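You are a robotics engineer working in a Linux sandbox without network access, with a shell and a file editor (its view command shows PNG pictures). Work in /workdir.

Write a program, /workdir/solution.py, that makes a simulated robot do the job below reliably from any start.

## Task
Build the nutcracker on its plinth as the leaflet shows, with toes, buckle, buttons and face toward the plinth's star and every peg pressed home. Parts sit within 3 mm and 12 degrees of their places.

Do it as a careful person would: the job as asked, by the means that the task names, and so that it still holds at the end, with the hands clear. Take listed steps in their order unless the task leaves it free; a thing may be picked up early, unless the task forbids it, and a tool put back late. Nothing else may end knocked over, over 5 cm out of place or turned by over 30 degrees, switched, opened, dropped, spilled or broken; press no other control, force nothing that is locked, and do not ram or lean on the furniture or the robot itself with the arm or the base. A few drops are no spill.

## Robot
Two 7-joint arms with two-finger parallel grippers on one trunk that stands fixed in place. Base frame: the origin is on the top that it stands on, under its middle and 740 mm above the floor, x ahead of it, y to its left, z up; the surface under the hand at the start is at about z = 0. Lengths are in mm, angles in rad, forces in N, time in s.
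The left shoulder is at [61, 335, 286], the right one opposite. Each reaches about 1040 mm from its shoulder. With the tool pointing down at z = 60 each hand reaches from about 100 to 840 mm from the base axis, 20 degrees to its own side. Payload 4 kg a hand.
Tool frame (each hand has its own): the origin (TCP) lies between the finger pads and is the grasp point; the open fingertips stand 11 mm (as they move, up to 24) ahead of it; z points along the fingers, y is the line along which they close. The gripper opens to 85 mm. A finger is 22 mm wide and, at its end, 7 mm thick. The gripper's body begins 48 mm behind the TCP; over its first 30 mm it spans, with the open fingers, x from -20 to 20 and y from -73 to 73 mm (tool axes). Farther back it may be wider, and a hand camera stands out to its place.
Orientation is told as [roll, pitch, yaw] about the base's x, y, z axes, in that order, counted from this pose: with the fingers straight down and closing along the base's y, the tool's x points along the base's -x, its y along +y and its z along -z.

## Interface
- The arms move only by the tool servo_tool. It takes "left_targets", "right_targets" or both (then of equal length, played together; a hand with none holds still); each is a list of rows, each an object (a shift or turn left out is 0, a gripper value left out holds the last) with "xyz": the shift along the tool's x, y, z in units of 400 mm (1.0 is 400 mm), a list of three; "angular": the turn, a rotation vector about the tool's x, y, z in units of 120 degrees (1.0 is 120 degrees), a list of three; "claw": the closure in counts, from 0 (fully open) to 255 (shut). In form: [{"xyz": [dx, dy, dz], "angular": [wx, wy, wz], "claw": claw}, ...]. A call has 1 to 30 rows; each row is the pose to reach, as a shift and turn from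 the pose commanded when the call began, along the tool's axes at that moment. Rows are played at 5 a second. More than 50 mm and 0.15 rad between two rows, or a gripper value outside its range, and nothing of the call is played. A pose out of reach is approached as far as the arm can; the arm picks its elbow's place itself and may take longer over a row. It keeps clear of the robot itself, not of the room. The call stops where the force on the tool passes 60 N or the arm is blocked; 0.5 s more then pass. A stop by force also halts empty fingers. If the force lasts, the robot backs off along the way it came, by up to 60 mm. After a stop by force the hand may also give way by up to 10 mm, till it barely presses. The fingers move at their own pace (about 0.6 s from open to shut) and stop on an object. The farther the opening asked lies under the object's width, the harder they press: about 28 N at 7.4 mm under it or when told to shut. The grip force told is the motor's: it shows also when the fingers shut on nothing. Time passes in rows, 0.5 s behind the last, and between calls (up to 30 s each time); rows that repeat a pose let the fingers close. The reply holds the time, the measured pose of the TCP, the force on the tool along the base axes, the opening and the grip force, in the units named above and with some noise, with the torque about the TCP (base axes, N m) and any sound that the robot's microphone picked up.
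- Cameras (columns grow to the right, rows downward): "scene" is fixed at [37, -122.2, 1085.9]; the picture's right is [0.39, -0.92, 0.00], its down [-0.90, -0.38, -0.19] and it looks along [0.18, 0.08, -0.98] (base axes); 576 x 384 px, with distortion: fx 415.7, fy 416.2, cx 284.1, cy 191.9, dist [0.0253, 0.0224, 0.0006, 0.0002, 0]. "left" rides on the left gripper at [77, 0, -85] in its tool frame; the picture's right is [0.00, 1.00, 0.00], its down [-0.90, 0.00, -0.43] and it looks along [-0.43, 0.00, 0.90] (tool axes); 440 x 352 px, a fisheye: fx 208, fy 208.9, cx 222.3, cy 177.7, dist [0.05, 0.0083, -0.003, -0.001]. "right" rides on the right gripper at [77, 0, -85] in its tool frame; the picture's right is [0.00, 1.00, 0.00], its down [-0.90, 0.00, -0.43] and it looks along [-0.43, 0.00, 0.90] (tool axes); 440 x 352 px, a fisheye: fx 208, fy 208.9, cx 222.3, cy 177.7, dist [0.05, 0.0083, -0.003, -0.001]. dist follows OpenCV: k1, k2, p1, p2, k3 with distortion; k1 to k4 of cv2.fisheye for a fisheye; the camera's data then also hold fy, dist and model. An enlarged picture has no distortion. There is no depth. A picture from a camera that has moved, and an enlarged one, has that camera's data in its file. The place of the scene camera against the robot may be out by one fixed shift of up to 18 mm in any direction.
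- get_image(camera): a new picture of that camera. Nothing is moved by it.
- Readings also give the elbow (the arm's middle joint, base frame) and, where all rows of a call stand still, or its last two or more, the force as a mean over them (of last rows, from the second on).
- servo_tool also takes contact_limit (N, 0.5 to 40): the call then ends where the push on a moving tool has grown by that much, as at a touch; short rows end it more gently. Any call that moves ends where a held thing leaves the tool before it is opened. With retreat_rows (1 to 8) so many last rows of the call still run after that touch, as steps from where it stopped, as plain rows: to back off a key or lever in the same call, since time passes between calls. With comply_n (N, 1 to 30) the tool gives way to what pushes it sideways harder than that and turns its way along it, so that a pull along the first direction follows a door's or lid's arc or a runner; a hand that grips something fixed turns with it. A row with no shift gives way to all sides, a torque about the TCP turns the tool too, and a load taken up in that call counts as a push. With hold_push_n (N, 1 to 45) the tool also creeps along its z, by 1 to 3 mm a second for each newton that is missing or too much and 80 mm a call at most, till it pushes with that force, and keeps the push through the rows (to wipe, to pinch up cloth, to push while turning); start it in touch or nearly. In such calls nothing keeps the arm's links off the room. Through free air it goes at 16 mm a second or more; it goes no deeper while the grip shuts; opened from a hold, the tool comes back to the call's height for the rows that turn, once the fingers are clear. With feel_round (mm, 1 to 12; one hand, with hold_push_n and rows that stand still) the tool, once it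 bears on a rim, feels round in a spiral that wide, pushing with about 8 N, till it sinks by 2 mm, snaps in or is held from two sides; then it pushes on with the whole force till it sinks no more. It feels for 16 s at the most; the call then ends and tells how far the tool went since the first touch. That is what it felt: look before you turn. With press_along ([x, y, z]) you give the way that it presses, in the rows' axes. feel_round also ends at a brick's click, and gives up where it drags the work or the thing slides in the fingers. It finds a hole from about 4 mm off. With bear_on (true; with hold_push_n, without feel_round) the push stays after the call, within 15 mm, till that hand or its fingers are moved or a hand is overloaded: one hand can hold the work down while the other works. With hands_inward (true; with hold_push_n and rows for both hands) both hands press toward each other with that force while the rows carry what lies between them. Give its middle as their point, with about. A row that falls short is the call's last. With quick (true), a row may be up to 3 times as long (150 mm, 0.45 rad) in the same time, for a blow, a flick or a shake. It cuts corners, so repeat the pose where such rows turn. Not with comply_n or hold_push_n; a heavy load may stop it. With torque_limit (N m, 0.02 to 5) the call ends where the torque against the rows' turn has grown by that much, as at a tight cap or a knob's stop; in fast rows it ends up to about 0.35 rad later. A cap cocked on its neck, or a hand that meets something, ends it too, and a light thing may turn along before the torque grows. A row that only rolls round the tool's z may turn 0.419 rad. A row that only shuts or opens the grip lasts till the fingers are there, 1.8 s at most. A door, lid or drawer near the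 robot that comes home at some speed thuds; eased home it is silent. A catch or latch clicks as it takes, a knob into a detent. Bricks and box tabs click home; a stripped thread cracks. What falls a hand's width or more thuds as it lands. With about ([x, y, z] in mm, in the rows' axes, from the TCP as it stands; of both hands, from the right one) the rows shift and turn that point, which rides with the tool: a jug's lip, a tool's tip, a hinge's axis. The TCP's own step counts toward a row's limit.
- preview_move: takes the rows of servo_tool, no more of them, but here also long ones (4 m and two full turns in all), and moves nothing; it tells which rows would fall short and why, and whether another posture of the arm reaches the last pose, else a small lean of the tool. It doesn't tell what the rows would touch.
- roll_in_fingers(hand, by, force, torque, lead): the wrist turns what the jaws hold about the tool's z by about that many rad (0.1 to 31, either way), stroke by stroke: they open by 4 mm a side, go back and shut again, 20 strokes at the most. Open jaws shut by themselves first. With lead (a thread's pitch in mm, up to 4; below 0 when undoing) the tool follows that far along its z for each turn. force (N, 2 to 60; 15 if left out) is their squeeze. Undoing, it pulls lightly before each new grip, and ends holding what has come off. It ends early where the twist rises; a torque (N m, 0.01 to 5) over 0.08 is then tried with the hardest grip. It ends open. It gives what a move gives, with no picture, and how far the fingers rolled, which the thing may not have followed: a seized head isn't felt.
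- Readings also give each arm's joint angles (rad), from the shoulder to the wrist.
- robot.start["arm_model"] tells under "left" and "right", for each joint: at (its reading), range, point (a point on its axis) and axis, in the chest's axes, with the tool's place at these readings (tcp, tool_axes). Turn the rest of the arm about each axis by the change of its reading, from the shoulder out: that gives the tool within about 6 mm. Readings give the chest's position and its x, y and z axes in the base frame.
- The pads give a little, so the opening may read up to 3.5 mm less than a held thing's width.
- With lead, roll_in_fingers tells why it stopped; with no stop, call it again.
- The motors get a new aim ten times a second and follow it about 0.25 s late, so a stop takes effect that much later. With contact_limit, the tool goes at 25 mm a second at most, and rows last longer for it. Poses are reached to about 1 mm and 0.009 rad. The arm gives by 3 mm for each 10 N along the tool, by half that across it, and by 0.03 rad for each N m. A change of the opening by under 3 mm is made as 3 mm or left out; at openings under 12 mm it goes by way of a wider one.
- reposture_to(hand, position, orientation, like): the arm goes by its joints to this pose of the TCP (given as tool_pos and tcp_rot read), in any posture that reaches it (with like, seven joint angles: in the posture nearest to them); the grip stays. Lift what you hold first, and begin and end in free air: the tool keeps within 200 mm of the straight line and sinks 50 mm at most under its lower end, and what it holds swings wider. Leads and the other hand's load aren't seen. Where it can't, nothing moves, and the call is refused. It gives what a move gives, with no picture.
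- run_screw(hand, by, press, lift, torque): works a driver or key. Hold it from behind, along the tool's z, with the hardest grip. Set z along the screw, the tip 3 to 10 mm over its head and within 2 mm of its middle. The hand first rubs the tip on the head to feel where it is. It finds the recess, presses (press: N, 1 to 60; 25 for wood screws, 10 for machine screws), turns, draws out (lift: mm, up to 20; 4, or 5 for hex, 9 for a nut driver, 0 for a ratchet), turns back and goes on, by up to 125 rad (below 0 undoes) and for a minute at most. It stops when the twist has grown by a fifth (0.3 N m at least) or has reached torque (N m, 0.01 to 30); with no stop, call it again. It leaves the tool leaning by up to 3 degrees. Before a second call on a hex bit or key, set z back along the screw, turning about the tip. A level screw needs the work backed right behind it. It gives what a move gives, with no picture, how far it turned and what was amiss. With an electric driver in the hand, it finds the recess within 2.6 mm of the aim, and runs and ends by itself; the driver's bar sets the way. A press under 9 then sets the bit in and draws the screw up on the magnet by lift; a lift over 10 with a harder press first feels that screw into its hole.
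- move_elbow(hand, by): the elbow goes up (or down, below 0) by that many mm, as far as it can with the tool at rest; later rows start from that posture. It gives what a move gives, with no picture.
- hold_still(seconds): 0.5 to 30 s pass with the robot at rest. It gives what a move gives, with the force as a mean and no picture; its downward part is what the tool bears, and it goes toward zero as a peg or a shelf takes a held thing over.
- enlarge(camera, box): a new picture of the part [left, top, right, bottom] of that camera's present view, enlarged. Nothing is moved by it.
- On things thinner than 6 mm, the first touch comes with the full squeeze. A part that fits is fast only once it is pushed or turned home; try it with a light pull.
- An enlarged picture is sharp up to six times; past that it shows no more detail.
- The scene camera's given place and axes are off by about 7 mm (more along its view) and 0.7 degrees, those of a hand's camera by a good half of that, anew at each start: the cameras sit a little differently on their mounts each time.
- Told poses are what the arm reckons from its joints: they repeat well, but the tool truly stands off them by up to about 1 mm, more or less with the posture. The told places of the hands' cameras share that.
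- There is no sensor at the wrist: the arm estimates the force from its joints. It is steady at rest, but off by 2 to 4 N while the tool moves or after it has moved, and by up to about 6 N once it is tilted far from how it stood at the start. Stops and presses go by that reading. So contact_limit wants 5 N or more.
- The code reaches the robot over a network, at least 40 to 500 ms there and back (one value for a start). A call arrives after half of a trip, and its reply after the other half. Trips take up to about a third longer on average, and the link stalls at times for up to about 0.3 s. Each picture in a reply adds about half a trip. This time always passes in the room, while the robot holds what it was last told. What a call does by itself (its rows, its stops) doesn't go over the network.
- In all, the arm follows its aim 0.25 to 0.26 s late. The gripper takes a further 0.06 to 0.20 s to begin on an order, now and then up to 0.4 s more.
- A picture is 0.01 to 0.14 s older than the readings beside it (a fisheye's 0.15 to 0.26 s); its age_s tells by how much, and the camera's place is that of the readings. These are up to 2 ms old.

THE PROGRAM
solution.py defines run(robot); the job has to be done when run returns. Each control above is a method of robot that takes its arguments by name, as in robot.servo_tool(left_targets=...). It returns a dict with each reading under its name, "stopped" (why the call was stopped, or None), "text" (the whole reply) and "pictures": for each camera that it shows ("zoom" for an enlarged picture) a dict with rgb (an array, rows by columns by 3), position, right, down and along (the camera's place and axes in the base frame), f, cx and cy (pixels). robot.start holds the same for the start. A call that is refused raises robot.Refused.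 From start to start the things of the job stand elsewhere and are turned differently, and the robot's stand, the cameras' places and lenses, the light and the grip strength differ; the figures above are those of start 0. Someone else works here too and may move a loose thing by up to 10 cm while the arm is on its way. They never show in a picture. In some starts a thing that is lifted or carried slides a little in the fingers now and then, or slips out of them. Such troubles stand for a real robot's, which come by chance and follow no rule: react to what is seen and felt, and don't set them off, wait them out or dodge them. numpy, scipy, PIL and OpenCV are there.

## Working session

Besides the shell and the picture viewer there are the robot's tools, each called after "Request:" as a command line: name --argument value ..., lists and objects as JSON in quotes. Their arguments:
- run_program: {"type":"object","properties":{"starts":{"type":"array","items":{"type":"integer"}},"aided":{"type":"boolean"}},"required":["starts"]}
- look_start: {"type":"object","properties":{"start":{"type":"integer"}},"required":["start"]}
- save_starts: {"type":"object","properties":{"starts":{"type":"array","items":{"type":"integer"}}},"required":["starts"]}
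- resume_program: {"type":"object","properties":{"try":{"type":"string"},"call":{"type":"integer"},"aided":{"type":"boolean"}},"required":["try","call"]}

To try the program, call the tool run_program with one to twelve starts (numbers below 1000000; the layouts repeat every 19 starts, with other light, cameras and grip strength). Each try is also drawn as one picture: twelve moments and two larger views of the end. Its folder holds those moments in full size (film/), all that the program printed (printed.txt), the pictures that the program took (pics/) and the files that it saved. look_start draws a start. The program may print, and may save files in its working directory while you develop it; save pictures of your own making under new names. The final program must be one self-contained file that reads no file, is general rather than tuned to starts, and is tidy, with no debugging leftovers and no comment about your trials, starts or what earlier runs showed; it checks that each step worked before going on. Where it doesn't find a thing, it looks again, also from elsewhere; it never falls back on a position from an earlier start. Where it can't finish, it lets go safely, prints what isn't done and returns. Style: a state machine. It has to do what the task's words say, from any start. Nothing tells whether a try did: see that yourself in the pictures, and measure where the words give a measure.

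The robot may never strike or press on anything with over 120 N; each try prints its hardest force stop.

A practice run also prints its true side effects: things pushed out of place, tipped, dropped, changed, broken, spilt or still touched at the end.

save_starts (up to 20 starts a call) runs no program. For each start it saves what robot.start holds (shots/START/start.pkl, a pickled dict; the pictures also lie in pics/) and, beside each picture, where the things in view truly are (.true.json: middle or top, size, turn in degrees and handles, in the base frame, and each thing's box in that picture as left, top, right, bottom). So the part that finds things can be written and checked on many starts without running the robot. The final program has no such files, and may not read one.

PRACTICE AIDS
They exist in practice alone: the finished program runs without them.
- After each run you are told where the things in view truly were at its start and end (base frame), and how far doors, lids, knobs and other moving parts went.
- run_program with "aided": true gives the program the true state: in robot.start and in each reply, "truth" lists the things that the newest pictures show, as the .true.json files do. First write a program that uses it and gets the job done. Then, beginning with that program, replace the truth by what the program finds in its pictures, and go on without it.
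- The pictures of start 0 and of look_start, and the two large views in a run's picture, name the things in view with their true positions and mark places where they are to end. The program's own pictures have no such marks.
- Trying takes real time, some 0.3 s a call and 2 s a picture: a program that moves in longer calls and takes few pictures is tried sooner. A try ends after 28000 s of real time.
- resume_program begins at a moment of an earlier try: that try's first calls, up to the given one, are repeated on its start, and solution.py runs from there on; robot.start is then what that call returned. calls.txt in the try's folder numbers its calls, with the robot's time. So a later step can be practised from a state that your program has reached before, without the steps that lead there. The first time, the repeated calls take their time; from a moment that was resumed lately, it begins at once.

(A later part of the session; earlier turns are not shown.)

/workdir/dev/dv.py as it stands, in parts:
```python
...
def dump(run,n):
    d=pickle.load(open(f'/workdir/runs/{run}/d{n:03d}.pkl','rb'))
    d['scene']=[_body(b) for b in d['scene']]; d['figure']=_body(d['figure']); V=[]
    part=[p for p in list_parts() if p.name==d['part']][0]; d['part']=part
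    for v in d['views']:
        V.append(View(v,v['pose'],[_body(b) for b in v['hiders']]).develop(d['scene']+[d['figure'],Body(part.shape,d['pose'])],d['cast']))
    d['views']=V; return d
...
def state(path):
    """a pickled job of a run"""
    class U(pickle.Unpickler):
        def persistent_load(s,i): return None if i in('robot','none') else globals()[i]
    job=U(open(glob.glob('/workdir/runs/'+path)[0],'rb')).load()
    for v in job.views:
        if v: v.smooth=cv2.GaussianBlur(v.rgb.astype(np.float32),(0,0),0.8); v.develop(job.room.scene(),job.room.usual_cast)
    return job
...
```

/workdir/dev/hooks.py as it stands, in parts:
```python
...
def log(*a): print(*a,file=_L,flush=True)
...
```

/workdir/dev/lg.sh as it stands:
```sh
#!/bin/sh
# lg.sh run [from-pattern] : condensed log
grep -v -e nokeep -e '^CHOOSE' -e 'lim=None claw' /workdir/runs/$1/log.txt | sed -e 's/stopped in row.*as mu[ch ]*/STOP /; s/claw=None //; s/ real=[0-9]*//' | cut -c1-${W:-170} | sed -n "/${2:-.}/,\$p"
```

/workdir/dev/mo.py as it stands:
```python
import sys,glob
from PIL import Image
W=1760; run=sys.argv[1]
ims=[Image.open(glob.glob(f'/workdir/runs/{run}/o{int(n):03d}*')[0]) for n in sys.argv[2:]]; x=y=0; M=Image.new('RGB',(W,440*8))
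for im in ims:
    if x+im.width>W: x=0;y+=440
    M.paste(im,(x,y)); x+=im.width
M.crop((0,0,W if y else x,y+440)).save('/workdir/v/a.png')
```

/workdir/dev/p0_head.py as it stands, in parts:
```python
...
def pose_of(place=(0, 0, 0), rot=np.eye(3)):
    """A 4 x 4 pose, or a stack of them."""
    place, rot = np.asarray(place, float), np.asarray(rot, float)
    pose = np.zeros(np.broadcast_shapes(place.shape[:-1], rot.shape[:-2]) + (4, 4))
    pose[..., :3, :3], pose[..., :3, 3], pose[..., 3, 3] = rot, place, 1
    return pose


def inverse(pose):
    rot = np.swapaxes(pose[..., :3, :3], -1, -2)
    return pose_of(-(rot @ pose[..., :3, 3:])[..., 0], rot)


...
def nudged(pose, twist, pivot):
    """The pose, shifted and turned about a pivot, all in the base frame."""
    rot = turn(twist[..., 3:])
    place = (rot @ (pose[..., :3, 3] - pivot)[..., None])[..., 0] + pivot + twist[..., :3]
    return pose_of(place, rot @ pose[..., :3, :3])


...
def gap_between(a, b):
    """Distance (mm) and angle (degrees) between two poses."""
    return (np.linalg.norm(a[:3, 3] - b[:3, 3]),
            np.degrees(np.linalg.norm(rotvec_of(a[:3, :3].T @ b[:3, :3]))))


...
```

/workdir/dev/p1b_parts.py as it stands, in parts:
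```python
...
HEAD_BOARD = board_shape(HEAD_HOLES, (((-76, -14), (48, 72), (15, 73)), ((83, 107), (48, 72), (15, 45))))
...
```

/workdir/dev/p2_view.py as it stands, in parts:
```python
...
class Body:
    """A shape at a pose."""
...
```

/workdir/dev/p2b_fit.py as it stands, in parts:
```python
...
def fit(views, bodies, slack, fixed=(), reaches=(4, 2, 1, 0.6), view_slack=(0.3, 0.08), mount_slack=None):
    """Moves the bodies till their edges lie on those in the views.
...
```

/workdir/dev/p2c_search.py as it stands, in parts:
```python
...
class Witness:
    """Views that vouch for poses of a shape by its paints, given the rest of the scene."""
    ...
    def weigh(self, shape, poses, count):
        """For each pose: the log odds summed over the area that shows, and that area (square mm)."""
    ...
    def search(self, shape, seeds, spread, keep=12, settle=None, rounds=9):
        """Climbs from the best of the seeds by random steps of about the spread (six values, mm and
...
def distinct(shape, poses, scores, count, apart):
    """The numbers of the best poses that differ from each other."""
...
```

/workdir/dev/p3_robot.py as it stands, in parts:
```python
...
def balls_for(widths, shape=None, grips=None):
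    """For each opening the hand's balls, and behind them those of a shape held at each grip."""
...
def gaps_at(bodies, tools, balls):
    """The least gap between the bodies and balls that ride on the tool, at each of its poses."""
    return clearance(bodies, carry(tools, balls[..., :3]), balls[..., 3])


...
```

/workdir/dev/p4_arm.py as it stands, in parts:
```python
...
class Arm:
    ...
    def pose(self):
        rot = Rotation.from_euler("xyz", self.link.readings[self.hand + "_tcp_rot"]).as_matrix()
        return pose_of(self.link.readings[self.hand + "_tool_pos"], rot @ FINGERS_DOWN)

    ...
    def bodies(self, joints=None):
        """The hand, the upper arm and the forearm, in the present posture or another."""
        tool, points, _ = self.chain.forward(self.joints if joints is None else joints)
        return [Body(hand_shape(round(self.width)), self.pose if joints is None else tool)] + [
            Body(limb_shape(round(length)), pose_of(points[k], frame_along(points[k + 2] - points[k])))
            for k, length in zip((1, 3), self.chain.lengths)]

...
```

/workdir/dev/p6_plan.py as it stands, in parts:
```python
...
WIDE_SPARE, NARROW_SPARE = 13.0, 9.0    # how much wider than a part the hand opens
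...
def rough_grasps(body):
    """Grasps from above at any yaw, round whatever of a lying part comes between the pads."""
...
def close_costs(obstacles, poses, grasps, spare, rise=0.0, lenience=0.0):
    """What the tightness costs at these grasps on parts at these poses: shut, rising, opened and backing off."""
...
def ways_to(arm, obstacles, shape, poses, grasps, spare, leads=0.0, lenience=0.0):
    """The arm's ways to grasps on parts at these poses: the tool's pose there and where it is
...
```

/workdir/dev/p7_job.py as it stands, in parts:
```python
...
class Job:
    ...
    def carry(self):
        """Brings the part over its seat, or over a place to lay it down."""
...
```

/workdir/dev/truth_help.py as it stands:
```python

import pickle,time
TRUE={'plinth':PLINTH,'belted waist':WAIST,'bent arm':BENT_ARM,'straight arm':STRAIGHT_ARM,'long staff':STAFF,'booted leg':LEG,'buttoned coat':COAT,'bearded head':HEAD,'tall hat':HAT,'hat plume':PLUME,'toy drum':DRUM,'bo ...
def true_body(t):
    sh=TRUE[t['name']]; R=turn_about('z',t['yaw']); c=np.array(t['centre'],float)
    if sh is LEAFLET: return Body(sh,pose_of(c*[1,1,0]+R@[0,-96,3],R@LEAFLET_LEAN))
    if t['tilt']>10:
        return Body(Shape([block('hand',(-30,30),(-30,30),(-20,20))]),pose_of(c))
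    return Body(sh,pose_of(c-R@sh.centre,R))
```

View /workdir/v/a.png

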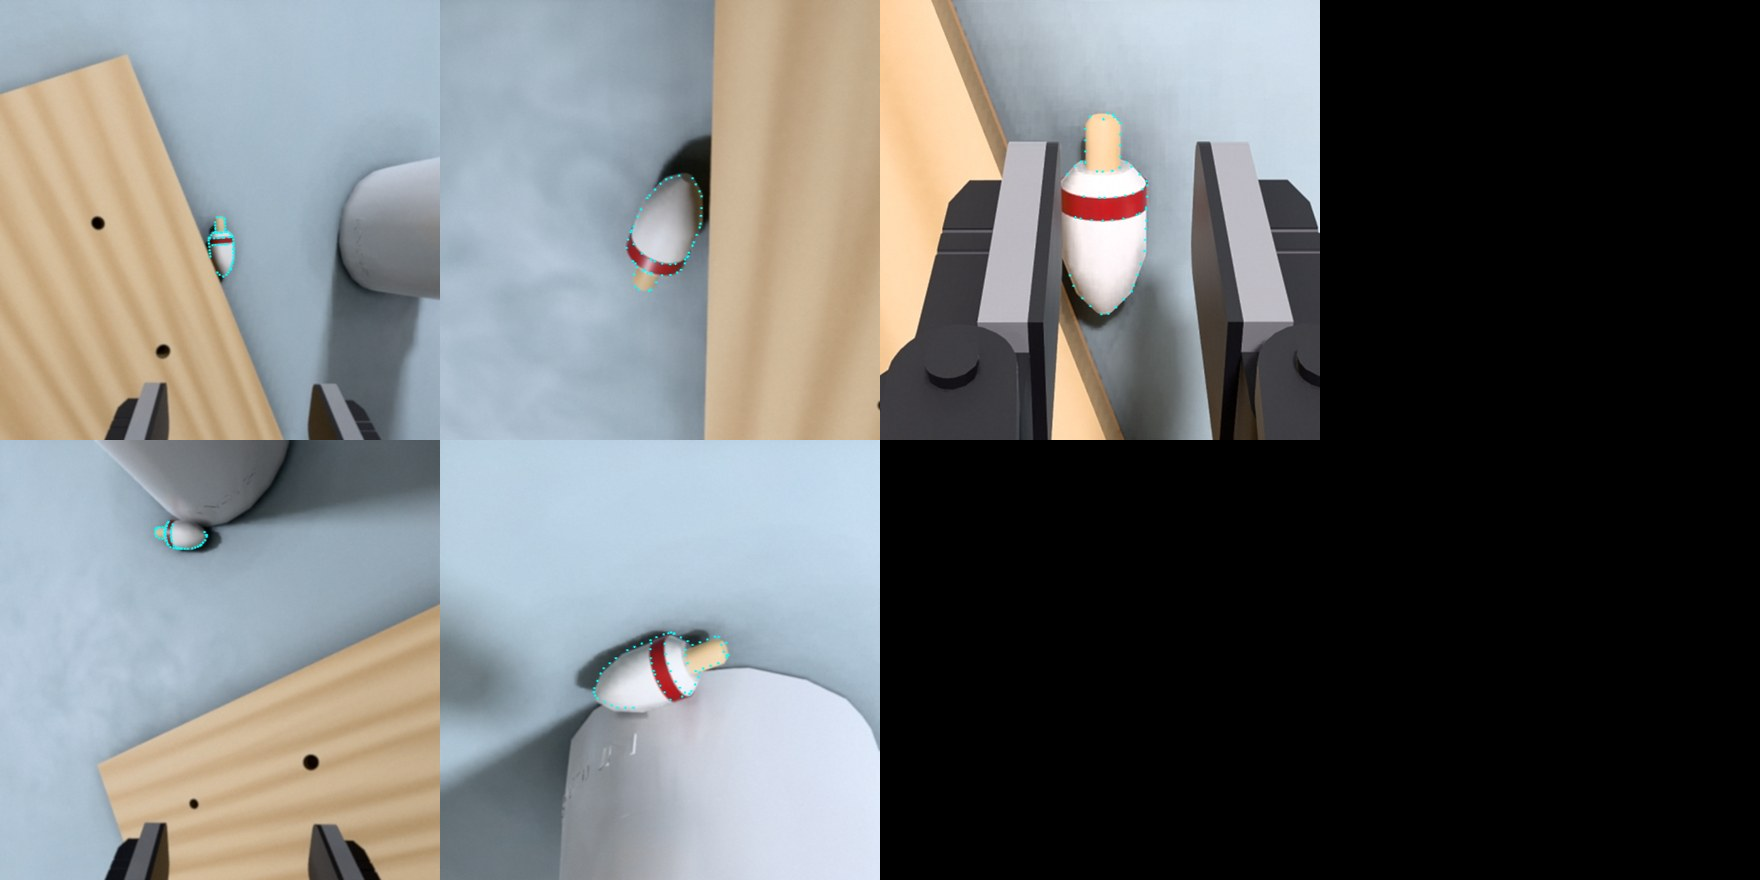

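```bash
cd /workdir/dev; cat > t_free.py <<'E'
from dv import *
job=state('019_start17/state576_pick.pkl'); part=job.part; P=job.planner; room=job.room
obstacles,grasps=room.obstacles([part.body]),rough_grasps(part.body)
b=room.boards[0] if room.boards[0].shape is HEAD_BOARD else room.boards[1]
print('in board frame',carry(inverse(b.pose)@part.body.pose,[(0,0,-9),(0,0,5),(0,0,27)]), part.shape.radius)
costs=grasps['cost']+close_costs(obstacles,part.body.pose,grasps,NARROW_SPARE)
print(len(grasps),np.isfinite(costs).sum())
tools=part.body.pose@grasps['tool']
g=gaps_at(obstacles,tools,balls_for(grasps['width']+9))
for k in np.argsort(-g)[:12]: print(g[k].round(1),grasps['width'][k].round(1),grasps['family'][k],costs[k],tools[k,:3,3])
for arm in job.arms:
    f=np.isfinite(costs)
    if f.any():
        w=ways_to(arm,obstacles+arm.other.bodies(arm.other.parked[1]),part.shape,part.body.pose,grasps[f],9); print(arm.hand,np.sort(w.cost)[:8])
E
python3 t_free.py; cat t_drop.py; grep -n -i -e FREE -e NONE plans0.txt | cut -c1-200 | head -30
```

```text
in board frame [[  45.15 -128.89    7.08]
 [  31.96 -124.2     6.97]
 [  11.24 -116.83    6.79]] 18.124095593044665
648 12
4.3 35.0 36 7.248362460124002 [ 192.16 -363.87   26.51]
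4.3 35.0 36 6.2483624601245795 [ 194.42 -363.87   26.51]
4.2 30.7 39 6.94617364273191 [ 192.94 -367.17   26.93]
4.2 32.3 39 6.077807160582644 [ 194.92 -365.81   26.79]
4.0 35.0 37 7.263844118406057 [ 200.65 -363.87   28.87]
4.0 35.0 2 7.263844118406057 [ 200.65 -363.87   28.87]
3.2 35.0 36 5.248362460125163 [ 196.69 -363.87   26.51]
2.7 31.6 5 7.339668574366792 [ 201.14 -364.52   29.2 ]
2.7 31.6 40 7.339668574366792 [ 201.14 -364.52   29.2 ]
2.1 35.0 37 7.096213685721273 [ 202.78 -363.87   28.87]
2.1 35.0 2 7.096213685721273 [ 202.78 -363.87   28.87]
1.9 32.6 39 5.779654654426766 [ 197.07 -365.06   26.76]
left [inf inf inf inf inf inf inf inf]
right [ 3.  3. inf inf inf inf inf inf]
exec(open('dv.py').read())
# t_drop.py layout part-index count : dropped parts in random resting poses
def room_of(n,rng):
    A=arms_of(n); room=Room(A); T=truth(n); g=lambda s:[t for t in T if s in t['name']]
    room.figure=true_body(g('plinth')[0]); room.boards=[true_body(g('body board')[0]),true_body(g('head board')[0])]; room.leaflet=true_body(g('leaflet')[0])
    room.set_table(np.array([(-50,room.leaflet.centre[0]+130),(room.boards[1].centre[1]-330,room.boards[0].centre[1]+360)]))
    used=[]
    for p in room.parts:
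        t=[t for t in T if TRUE[t['name']] is p.shape and t not in used][0]; used.append(t); p.body=true_body(t)
        if t['tilt']>30:
            R=resting_turns(p.shape); H=resting_heights(p.shape); k=rng.choice(np.nonzero(np.abs(R[:,2,2])<0.3)[0] if p.shape is not LEG else np.nonzero((np.abs(R[:,2,2])<0.3)&(H<12))[0])
            Q=turn_about('z',t['yaw']+(90 if int(os.environ.get('FLIP',0)) else -90)-np.degrees(np.arctan2(R[k][1,2],R[k][0,2])))@R[k]
            p.body=Body(p.shape,poses_at(p.shape,np.array([[*t['centre'][:2],H[k]]]),Q[None])[0])
    for a in A:
        a.parked=a.vantage(room.obstacles(),[],a.mirror*(330,400,0),ways_up([180,150,210],[80,70])[0]*520,np.zeros(6)); a.floor=LOOSE_HEIGHT
    return A,room
def chain(P,p,A):
    out=[]
    for _ in range(4):
        pl=P.plan(p,A)
        if not pl or pl.cost>=16:
            fr=P.freeing(p,A)
            if fr or not pl: return out+[f'FREE{fr.cost:.0f}w{fr.grasp["width"]:.0f}' if fr else 'NONE'],None
        out.append(f"{pl.arm.hand[0]}{pl.cost:.0f}({degrees_between(pl.pick.inner[:3,2],-UP):.0f}/{degrees_between(pl.place.inner[:3,2],-UP):.0f})")
        if pl.goal.seat: return out,pl
        q=pl.goal.pose; R=resting_turns(p.shape); d=degrees_between(R[:,2],q[2,:3])
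        for r in np.split(R,18)[0]:
            for t in toppling_to(p.shape,r):
                if degrees_between(t[2,:3],q[2,:3])<0.5: q=q@inverse(t)@laid(p.shape,r); out[-1]+='T'; break
        p.body=Body(p.shape,q)
    return out+['LOOP'],None
def drop(room,p,rng,k):
    R=resting_turns(p.shape); H=resting_heights(p.shape); n=len(R)//18
    for _ in range(200):
        j=k%n+n*rng.integers(18); c=p.body.centre+(room.figure.centre-p.body.centre)*rng.random()+rng.normal(0,40,3); c[2]=room.top_under(c[None])[0]+H[j]
        pose=poses_at(p.shape,c[None],R[j:j+1])[0]
        if clearance(room.obstacles([p.body]),carry(pose,p.shape.skin(200)[0])[None],0)[0]>-0.5 and clearance(room.obstacles([p.body,room.table,*room.boards]),carry(pose,p.shape.skin(200)[0])[None],0)[0]>12: return Body(p.shape,pose),-R[j][2]
if __name__=='__main__':
  if sys.argv[1]=='all':
    for n in map(int,sys.argv[2:]):
        A,room=room_of(n,np.random.default_rng(n)); P=Planner(room); o=[]; t=time.time()
        for p in room.parts:
            out,pl=chain(P,p,A); o.append('>'.join(out)); room.fix(p,pl.goal.seat if pl else p.seats[0])
        print(n,' '.join(o),f'{time.time()-t:.0f}s',flush=True)
  else:
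    i=int(sys.argv[1])
    for k in map(int,sys.argv[2].split(',')):
      o=[]
      for n in map(int,sys.argv[3].split(',')):
        rng=np.random.default_rng(n*100+k); A,room=room_of(n,rng); P=Planner(room)
        for p in room.parts[:i]: room.fix(p,p.seats[0])
        p=room.parts[i]; p.body,down=drop(room,p,rng,k); o.append('>'.join(chain(P,p,A)[0]))
      print(p.name,down.round(1),' | '.join(o),flush=True)
3:2 FREE13w40 l4(30/30) r4(30/30) l6(30/30) l2(15/15) r5(15/15) r4(0/0) l7(15/105) l5(1/90) FREE11w30 r2(15/15) 23s
4:3 l2(15/15) l3(15/15) r3(45/45) l3(15/15) l2(0/0) r4(0/0) r4(15/15) l4(0/90) r4(44/45) FREE7w33 r2(0/0) 30s
7:6 r15(30/30)>r6(45/45) l3(30/30) r4(45/45) r3(0/0) l2(15/15) r3(15/15) r3(15/15) l7(15/15)>r5(45/45) r4(59/30) FREE9w35 r2(15/15) 34s
9:8 l14(33/33)>l5(26/75) r3(15/15) r9(30/30)>r4(45/45) r3(0/0) l2(15/15) r4(15/15) r3(0/0) l2(15/15) l5(1/90) FREE10w20 r2(0/0) 34s
13:12 l15(20/20)>l4(30/60) l3(15/15) r2(15/15) l3(54/45) l1(15/15) r4(15/15) r3(0/0) l7(15/15)>l3(60/30) r4(44/45) FREE9w24 r2(0/0) 29s
15:14 l9(19/19)>l5(26/75) l2(15/15) r9(30/30)>l4(30/60) l2(15/15) l1(0/0) r4(0/0) r4(0/0) l4(20/90) r4(29/60) FREE9w23 r2(0/0) 28s
16:15 l10(20/20)>l9(19/19)>l9(19/19)>l9(19/19)>LOOP l3(15/15) r3(45/45) l3(15/15) r5(30/60) r3(0/0) r3(15/15) l2(15/15) r2(15/15) FREE11w34 r2(0/0) 47s
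18:17 NONE l3(30/30) r3(45/45) l3(15/15) l2(15/15) r4(15/15) r4(0/0) l2(15/15) r5(44/45) l19(18/18)>l7(3/90) r2(0/0) 27s
19:18 l2(30/30) l14(30/30)>l7(60/30) r7(48/45) l4(15/15) l6(19/19)>l6(19/19)>l6(19/19)>l3(61/30) r4(15/15) r4(0/0) l5(24/105) l6(1/90) FREE9w32 r2(15/15) 47s
```

```bash
cd /workdir/runs; c(){ grep -v -e '^CHOOSE' $1/log.txt | grep -B$3 -A$4 "$2" | sed -e 's/stopped in row.*as mu[ch ]*/STOP /; s/claw=None //; s/ real=[0-9]*//; s/lim=None //' | cut -c1-150; echo; }; c 019_start12 'did not close' 7 9; c 019_start13 'met something' 7 1; c 019_start18 'fell short' 6 0; W=150 ../dev/lg.sh 019_start18 'LOCATE coat' | sed '/LOCATE straight/,$d' | grep -v -e REFUSED | head -70
```

```text
PICK first leg #79 t=138
   plan l c=17.3 g=4.7 w=8+9.0 as=-4 at=[ 20.    4.  -17.8] lean 18/18 [420.4 121.1  11.1]
   plan None
    #80 l claw=195 w=19.5 F=[-1.3  2.2  1.6] off=  
   follow o005 first 0.67/2.0 best[2] 0.69/2.1 moved [0.7 0.3]
    #87 l claw=255 w=0.0 F=[-0.8  0.5  0.4] off=  
    #88 l claw=195 w=20.1 F=[-0.7  0.5  0.5] off=  
RECOVER first leg #88 t=167 the fingers did not close on it
LOCATE first leg #90 t=170
   pin o006 1556.0 [198.4 318.9   9.4] tilt 89 first 0.76/2.5 best[0] 0.76/2.5
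PICK first leg #99 t=188
   plan l c=13.0 g=3.7 w=22+13.0 as=0 at=[-19.5   2.4  40.9] lean 44/44 [145.6 169.8  10.8]
    #100 l claw=149 w=36.0 F=[-1.8  2.2  1.7] off=  
   follow o007 first 0.65/2.0 best[3] 0.67/2.1 moved [0.8 1.9]
    #107 l claw=255 w=21.4 F=[-1.8  0.9  1.4] off=  
INSPECT first leg #109 t=215
   follow o008 first 0.58/0.6 best[0] 0.58/0.6 moved [1.4 1.7]

   pin o051 6995.0 [509.1 451.6  19. ] tilt 90 first 0.62/2.4 best[0] 0.62/2.4
PICK head #490 t=823
   plan l c=6.7 g=1.6 w=35+13.0 as=0 at=[ 13.3 -11.   30. ] lean 0/12 [438.2 112.8  32.8]
    #491 l claw=114 w=46.8 F=[ 0.2 -0.3  0.5] off=  
   follow o052 first 0.55/2.4 best[3] 0.56/2.4 moved [1.4 1.1]
    #498 l claw=255 w=34.0 F=[ 0.3 -0.7 -1.5] off=  
    #500 l w=7.6 F=[ 0.  -1.4 -1.5] off=[-220.2 -521.4  -46.8] stopped in row 8 (left hand): the held thing left the tool; the comman 
RECOVER head #500 t=855 the hand met something
LOCATE head #501 t=856

PICK plume #905 t=1739
   plan l c=20.7 g=3.4 w=15+13.0 as=0 at=[-15.4 -15.9   4.6] lean 31/31 [383.2 291.6  22.7]
   plan l c=9.1 g=1.1 w=16+9.0 as=0 at=[-16.6 -16.1   1.7] lean 20/20 [ 161.5 -268.8    7.1]
    #906 l claw=176 w=25.9 F=[0.8 1.7 0.3] off=  
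   follow o100 first 0.76/2.2 moved [1.1 0.2]
    #917 l claw=255 w=14.8 F=[0.  0.2 0.8] off=  
RECOVER plume #919 t=1782 the hand fell short

LOCATE coat #393 t=764
   pin o037 2264.0 [372.9 116.2  20.1] tilt 90 first 0.59/2.6 best[0] 0.59/2.6
PICK coat #403 t=787
   plan l c=2.7 g=1.0 w=62+13.0 as=0 at=[ 0.   7.7 33.1] lean 45/45 (0, 12, 112)
   follow o038 first 0.55/2.7 best[2] 0.55/2.7 moved [0.1 1.9]
INSPECT coat #416 t=820
   follow o039 first 0.82/2.7 moved [0.4 1.1]
CARRY coat #418 t=821
   plan l c=0.9 g=0.0 w=63+None as=0 at=[-0.5  8.  33.1] lean -1/44 (0, 12, 112)
ALIGN coat #424 t=840
   gauge o040 off [-0.3 -1.3 32.7] 0.9 fig [-0.5  0.2 -0.1] first 0.49/1.5 best[1] 0.50/1.5 moved [4.9 1.3]
   gauge o041 off [ 0.3 -0.5 23.9] 5.7 fig [ 0.1 -0.  -0.2] first 0.53/1.7 best[0] 0.53/1.7 moved [1.2 2.6]
   gauge o042 None fig [0. 0. 0.] first 0.31/1.8 best[0] 0.31/1.8 moved None
RECOVER coat #436 t=852 it does not show in the hand
INSPECT coat #438 t=855
   follow o043 first 0.76/1.4 moved [0.9 2.4]
CARRY coat #440 t=857
   plan l c=0.6 g=0.0 w=63+None as=0 at=[ 0.4  8.7 37.2] lean -1/42 (0, 12, 112)
ALIGN coat #442 t=860
   gauge o044 off [ 0.4  0.3 35.9] 3.8 fig [ 0. -0.  0.] first 0.51/1.6 best[0] 0.51/1.6 moved [0.4 1.7]
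   gauge o045 off [-0.2  1.3 23.9] 3.3 fig [-0.1 -0.8 -0.7] first 0.51/1.7 best[0] 0.51/1.7 moved [1.1 3. ]
   gauge o046 off [ 0.9 -0.2 20.2] 3.0 fig [0.3 0.9 0.6] first 0.40/1.8 best[1] 0.49/1.8 moved [1.5 2.9]
   gauge o047 off [ 0.1  0.3 23.6] 3.2 fig [-0.3 -0.7 -0.3] first 0.47/1.7 best[1] 0.48/1.7 moved [1.3 2.7]
INSERT coat #459 t=878
    #461 l lim=7 w=61.9 F=[0.1 0.6 4.3] off=[ 0.3 -0.7  2.4]  
    push #461 2.5/3 2.3/5 2.2/7 2.1/10 2.0/12 1.9/14 1.6/19 0.9/19 -0.6/19 -1.6/20 -2.7/19 side [-0.2 -0.2] F [-0.4  2.8 18.6]
VERIFY coat #476 t=900
   gauge o048 off [ 0.2 -0.3 -0. ] 0.2 fig [0.3 0.5 0.3] first 0.49/2.5 best[0] 0.49/2.5 moved [2.7 0.4]
PRESS coat #479 t=901
    #485 l lim=9 w=0.0 F=[1.3 0.4 1.1] off= STOP 
RECOVER coat #485 t=919 the hand met something
LOCATE coat #486 t=920
   pin o049 645.0 [345.9  50.4 130.9] tilt 1 first 0.57/2.4 best[0] 0.57/2.4
   pin o050 272.0 [346.3  51.8 131. ] tilt 0 first 0.49/2.4 best[0] 0.49/2.4
   pin o051 861.0 [346.   50.2 131. ] tilt 0 first 0.50/2.4 best[0] 0.50/2.4
VERIFY coat #501 t=951
   gauge o052 off [ 0.2 -0.4  0. ] 0.4 fig [-0.  -0.2  0.1] first 0.34/2.5 best[1] 0.51/2.5 moved [0.1 0.7]
PRESS coat #505 t=956
    #508 l lim=9 w=0.0 F=[0.3 0.  0.7] off= STOP 
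RECOVER coat #508 t=965 the hand met something
LOCATE coat #509 t=966
   pin o053 228.0 [346.6  52.2 131.3] tilt 0 first 0.49/2.3 best[0] 0.49/2.3
   pin o054 184.0 [346.4  50.6 131.3] tilt 0 first 0.49/2.4 best[0] 0.49/2.4
   pin o055 286.0 [346.6  52.  131.1] tilt 0 first 0.49/2.4 best[0] 0.49/2.4
PICK coat #522 t=990
   plan l c=1.1 g=0.7 w=61+13.0 as=0 at=[-0.8 -2.9 32.7] lean 0/0 (0, 12, 112)
   follow o056 first 0.43/2.4 best[1] 0.43/2.4 moved [0.2 0.3]
INSPECT coat #532 t=1018
   follow o057 first 0.35/1.8 best[0] 0.35/1.8 moved None
CARRY coat #534 t=1019
   plan l c=0.2 g=0.0 w=61+None as=0 at=[-0.8 -2.9 32.7] lean -1/0 (0, 12, 112)
ALIGN coat #541 t=1044
   gauge o058 None fig [0. 0. 0.] first 0.35/1.4 best[2] 0.36/1.4 moved None
RECOVER coat #545 t=1047 it does not show in the hand
SET_ASIDE coat #545 t=1047
    #547 l lim=7 w=60.0 F=[0.7 1.4 1.7] off=[-118.6 -136.  -111.8] STOP 
LOCATE coat #550 t=1061
   pin o059 994.0 [203.4 -58.4  28.6] tilt 180 first 0.74/2.6 best[0] 0.74/2.6
PICK coat #558 t=1077
   plan r c=7.1 g=1.0 w=40+13.0 as=0 at=[11.  0. 11.] lean 60/32 [ 524.8 -346.3   30.8]
   follow o060 first 0.81/2.8 moved [0.7 0.5]
INSPECT coat #571 t=1115
   follow o061 first 0.80/2.7 moved [1.1 0.1]
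CARRY coat #573 t=1117
   plan r c=4.9 g=0.0 w=41+None as=0 at=[11.3 -0.1 11.4] lean -1/32 [ 524.8 -346.3   30.8]
LAY_DOWN coat #580 t=1138
    #582 r lim=6 w=40.0 F=[ 0.4 -0.6  0.5] off=[ 253.2 -355.7  -74.3] STOP 
LOCATE coat #586 t=1151
   pin o062 78.0 [ 511.1 -328.4   28.6] tilt 90 first 0.81/2.7 best[5] 0.63/2.6
   pin o063 115.0 [ 511.4 -328.4   28.5] tilt 90 first 0.68/2.7 best[0] 0.68/2.7
```

```bash
cd /workdir/dev; python3 mo.py 019_start18 37 39 42 48 49 57
```

```text
(no output)
```

View /workdir/v/a.png

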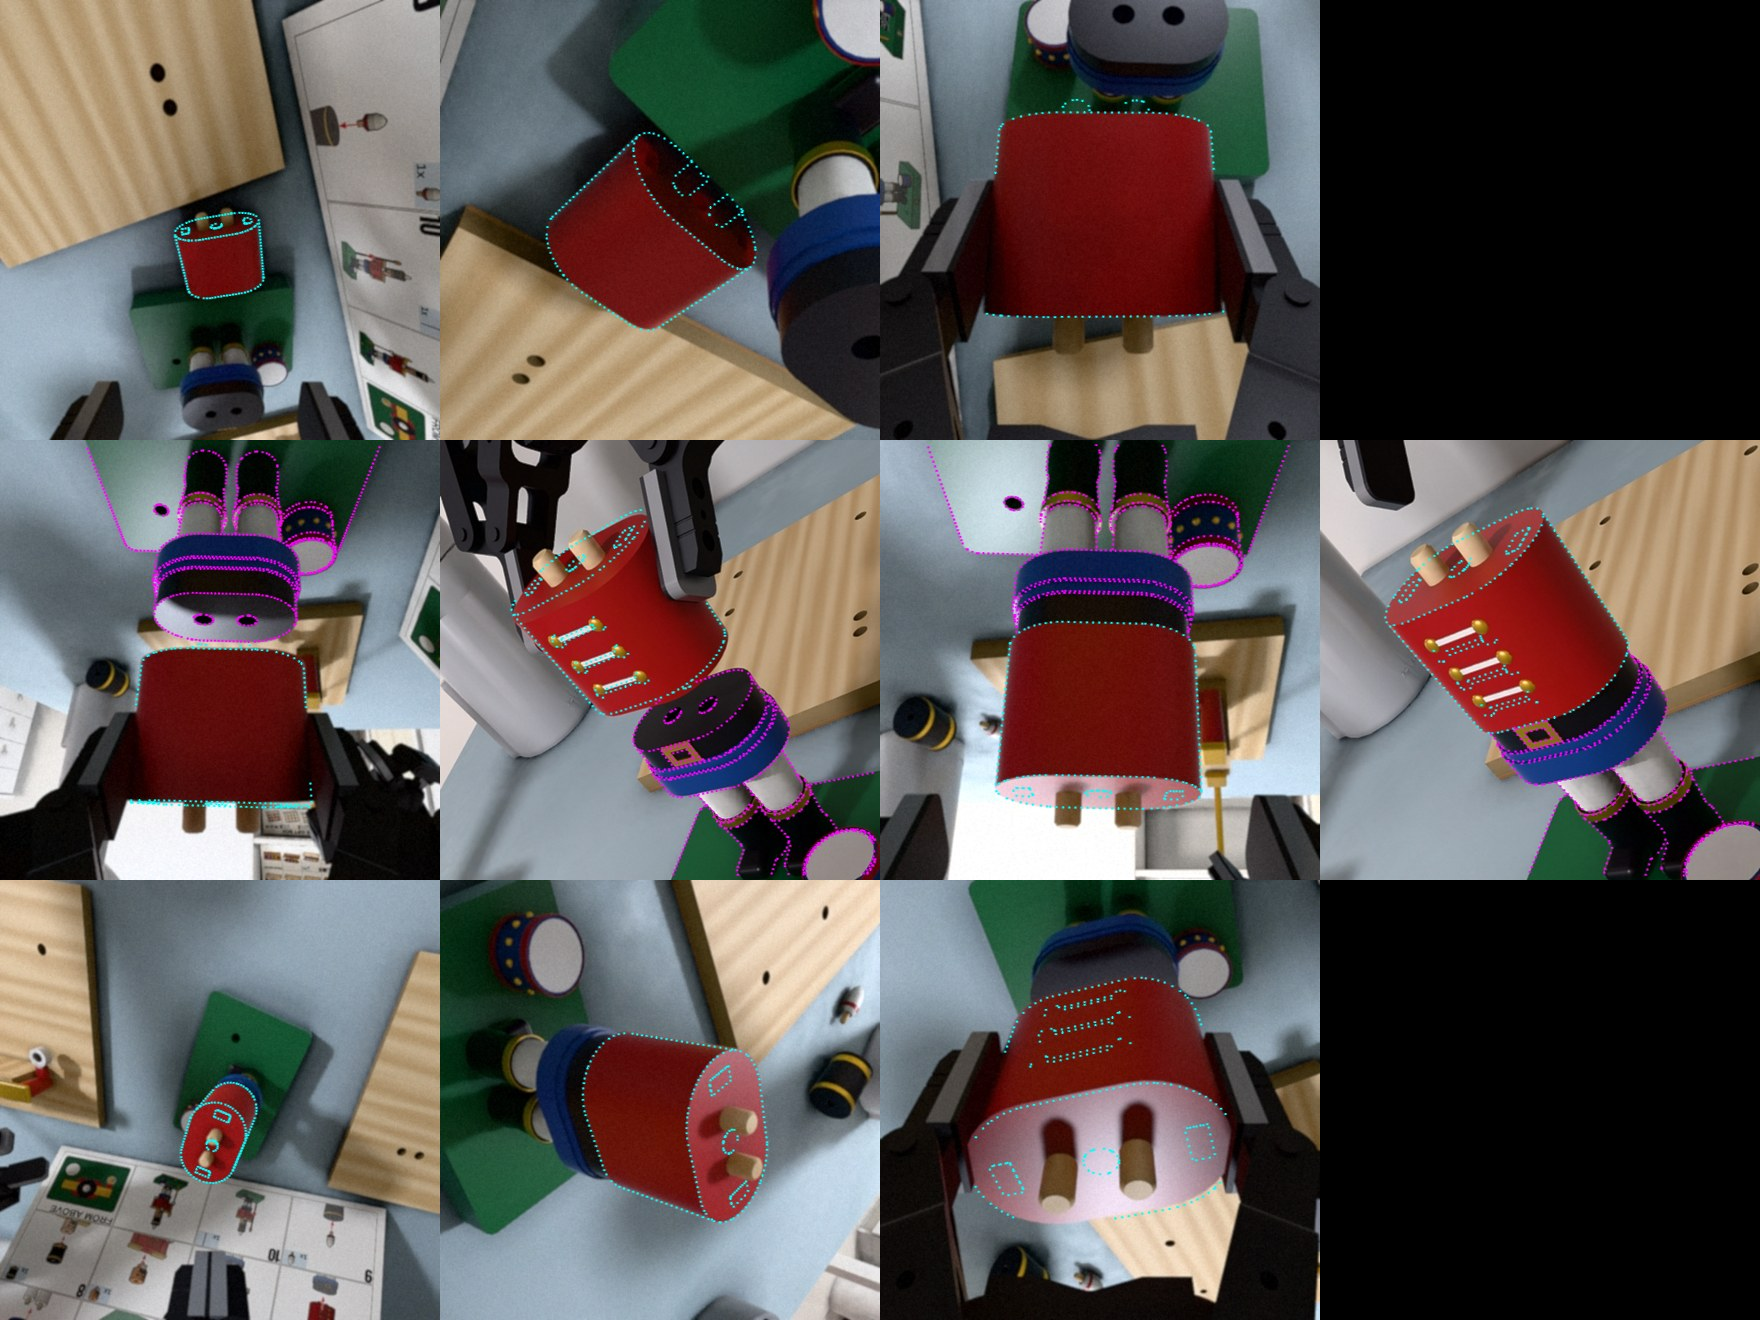

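```bash
cd /workdir/dev; cat > t_alt.py <<'E'
from dv import *
import re
cases=[]
for f in sorted(glob.glob('../runs/01[79]_start*/log.txt')):
    st=''
    for l in open(f):
        if l[0].isupper(): st=' '.join(l.split('#')[0].split())
        m=re.search(r'o(\d+).*first ([\d.]+)/([-\d.]+) best\[(\d)\] ([\d.]+)/([-\d.]+) moved (.*)',l)
        if m and 'pin' not in l and float(m[5])-float(m[2])>0.045: cases.append((f.split('/')[2],int(m[1]),st))
for run,n,st in cases:
    d=dump(run,n); sh=d['part'].shape; scene=d['scene']+[d['figure']]; pose=d['pose']; V=d['views']
    if d['tag']=='gauge':
        for v,q in zip(V,(0.4,2.0)): v.doubt=q
        fit(V,[d['figure']],[(4,4,1,0.3,0.3,3)],d['scene']+[Body(sh,pose)],(8,5,3,2,1),(1,0.15))
    w=Witness(V,scene)
    def J(p,slack=(4,4,4,8,8,8)):
        b=Body(sh,p); h,c=fit([copy.copy(v) for v in V],[b],[slack],scene,view_slack=(0.5,0.1))[0][0].sum(0); (o,),(a,)=w.weigh(sh,b.pose[None],700); return b,h,c,o
    f=J(pose,(2.5,2.5,2.5,4,4,4))
    steps=np.random.default_rng(0).normal(size=(1500,6))*(7,7,7,.2,.2,.2)
    poses,scores=w.search(sh,nudged(pose,steps,carry(pose,sh.centre)),np.array([3,3,3,8,8,8]))
    A=[J(p) for p in poses[distinct(sh,poses,scores,4,3)]]; a=max(A,key=lambda t:t[3]+14*(t[1]-.3*t[2])); c=pose_of(sh.centre)
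    print(run[2:].replace('_start','/'),n,st,len(V),f"{f[1]:.0f}/{f[2]:.0f} -> {a[1]:.0f}/{a[2]:.0f} x{a[1]/max(f[1],1):.2f} ds {a[1]/(a[2]+10)-f[1]/(f[2]+10):.2f}",np.round(gap_between(a[0].pose@c,f[0].pose@c),0),flush=True)
E
python3 t_alt.py
```

```text
7/4 5 PICK first leg 1 2/333 -> 53/146 x25.63 ds 0.34 [33. 29.]
7/5 32 ALIGN waist 2 210/884 -> 710/1156 x3.37 ds 0.37 [21. 26.]
7/5 34 ALIGN waist 2 234/859 -> 687/1139 x2.94 ds 0.33 [19. 20.]
7/5 37 ALIGN waist 2 231/890 -> 687/1127 x2.97 ds 0.35 [19. 20.]
7/5 39 ALIGN waist 1 80/644 -> 390/666 x4.86 ds 0.45 [6. 4.]
7/6 13 VERIFY first leg 2 358/669 -> 483/661 x1.35 ds 0.19 [2. 0.]
7/6 21 VERIFY second leg 2 281/649 -> 375/649 x1.34 ds 0.14 [1. 0.]
7/6 41 VERIFY coat 2 514/997 -> 802/995 x1.56 ds 0.29 [1. 0.]
7/6 72 INSPECT hat 1 270/452 -> 317/438 x1.17 ds 0.12 [ 3. 12.]
7/7 77 PICK staff 1 54/77 -> 55/72 x1.03 ds 0.06 [ 8. 11.]
7/7 81 ALIGN staff 2 57/179 -> 134/181 x2.33 ds 0.40 [10.  3.]
7/8 46 PICK drum 1 13/381 -> 58/263 x4.41 ds 0.18 [30. 34.]
7/9 71 PICK staff 1 55/83 -> 56/77 x1.02 ds 0.06 [ 6. 19.]
9/11 23 VERIFY first leg 2 181/613 -> 480/637 x2.65 ds 0.45 [5. 1.]
9/11 85 ALIGN staff 2 42/79 -> 47/69 x1.11 ds 0.12 [15. 13.]
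9/11 91 ALIGN staff 2 87/148 -> 101/128 x1.16 ds 0.18 [16. 17.]
9/11 92 ALIGN staff 2 88/143 -> 100/147 x1.14 ds 0.06 [3. 3.]
9/14 23 PICK drum 1 3/430 -> 74/260 x22.60 ds 0.27 [33. 34.]
9/14 82 ALIGN staff 2 78/112 -> 84/109 x1.07 ds 0.06 [1. 5.]
9/18 46 ALIGN coat 2 287/711 -> 301/605 x1.05 ds 0.09 [1. 3.]
9/18 52 VERIFY coat 2 309/892 -> 485/942 x1.57 ds 0.17 [1. 5.]
```

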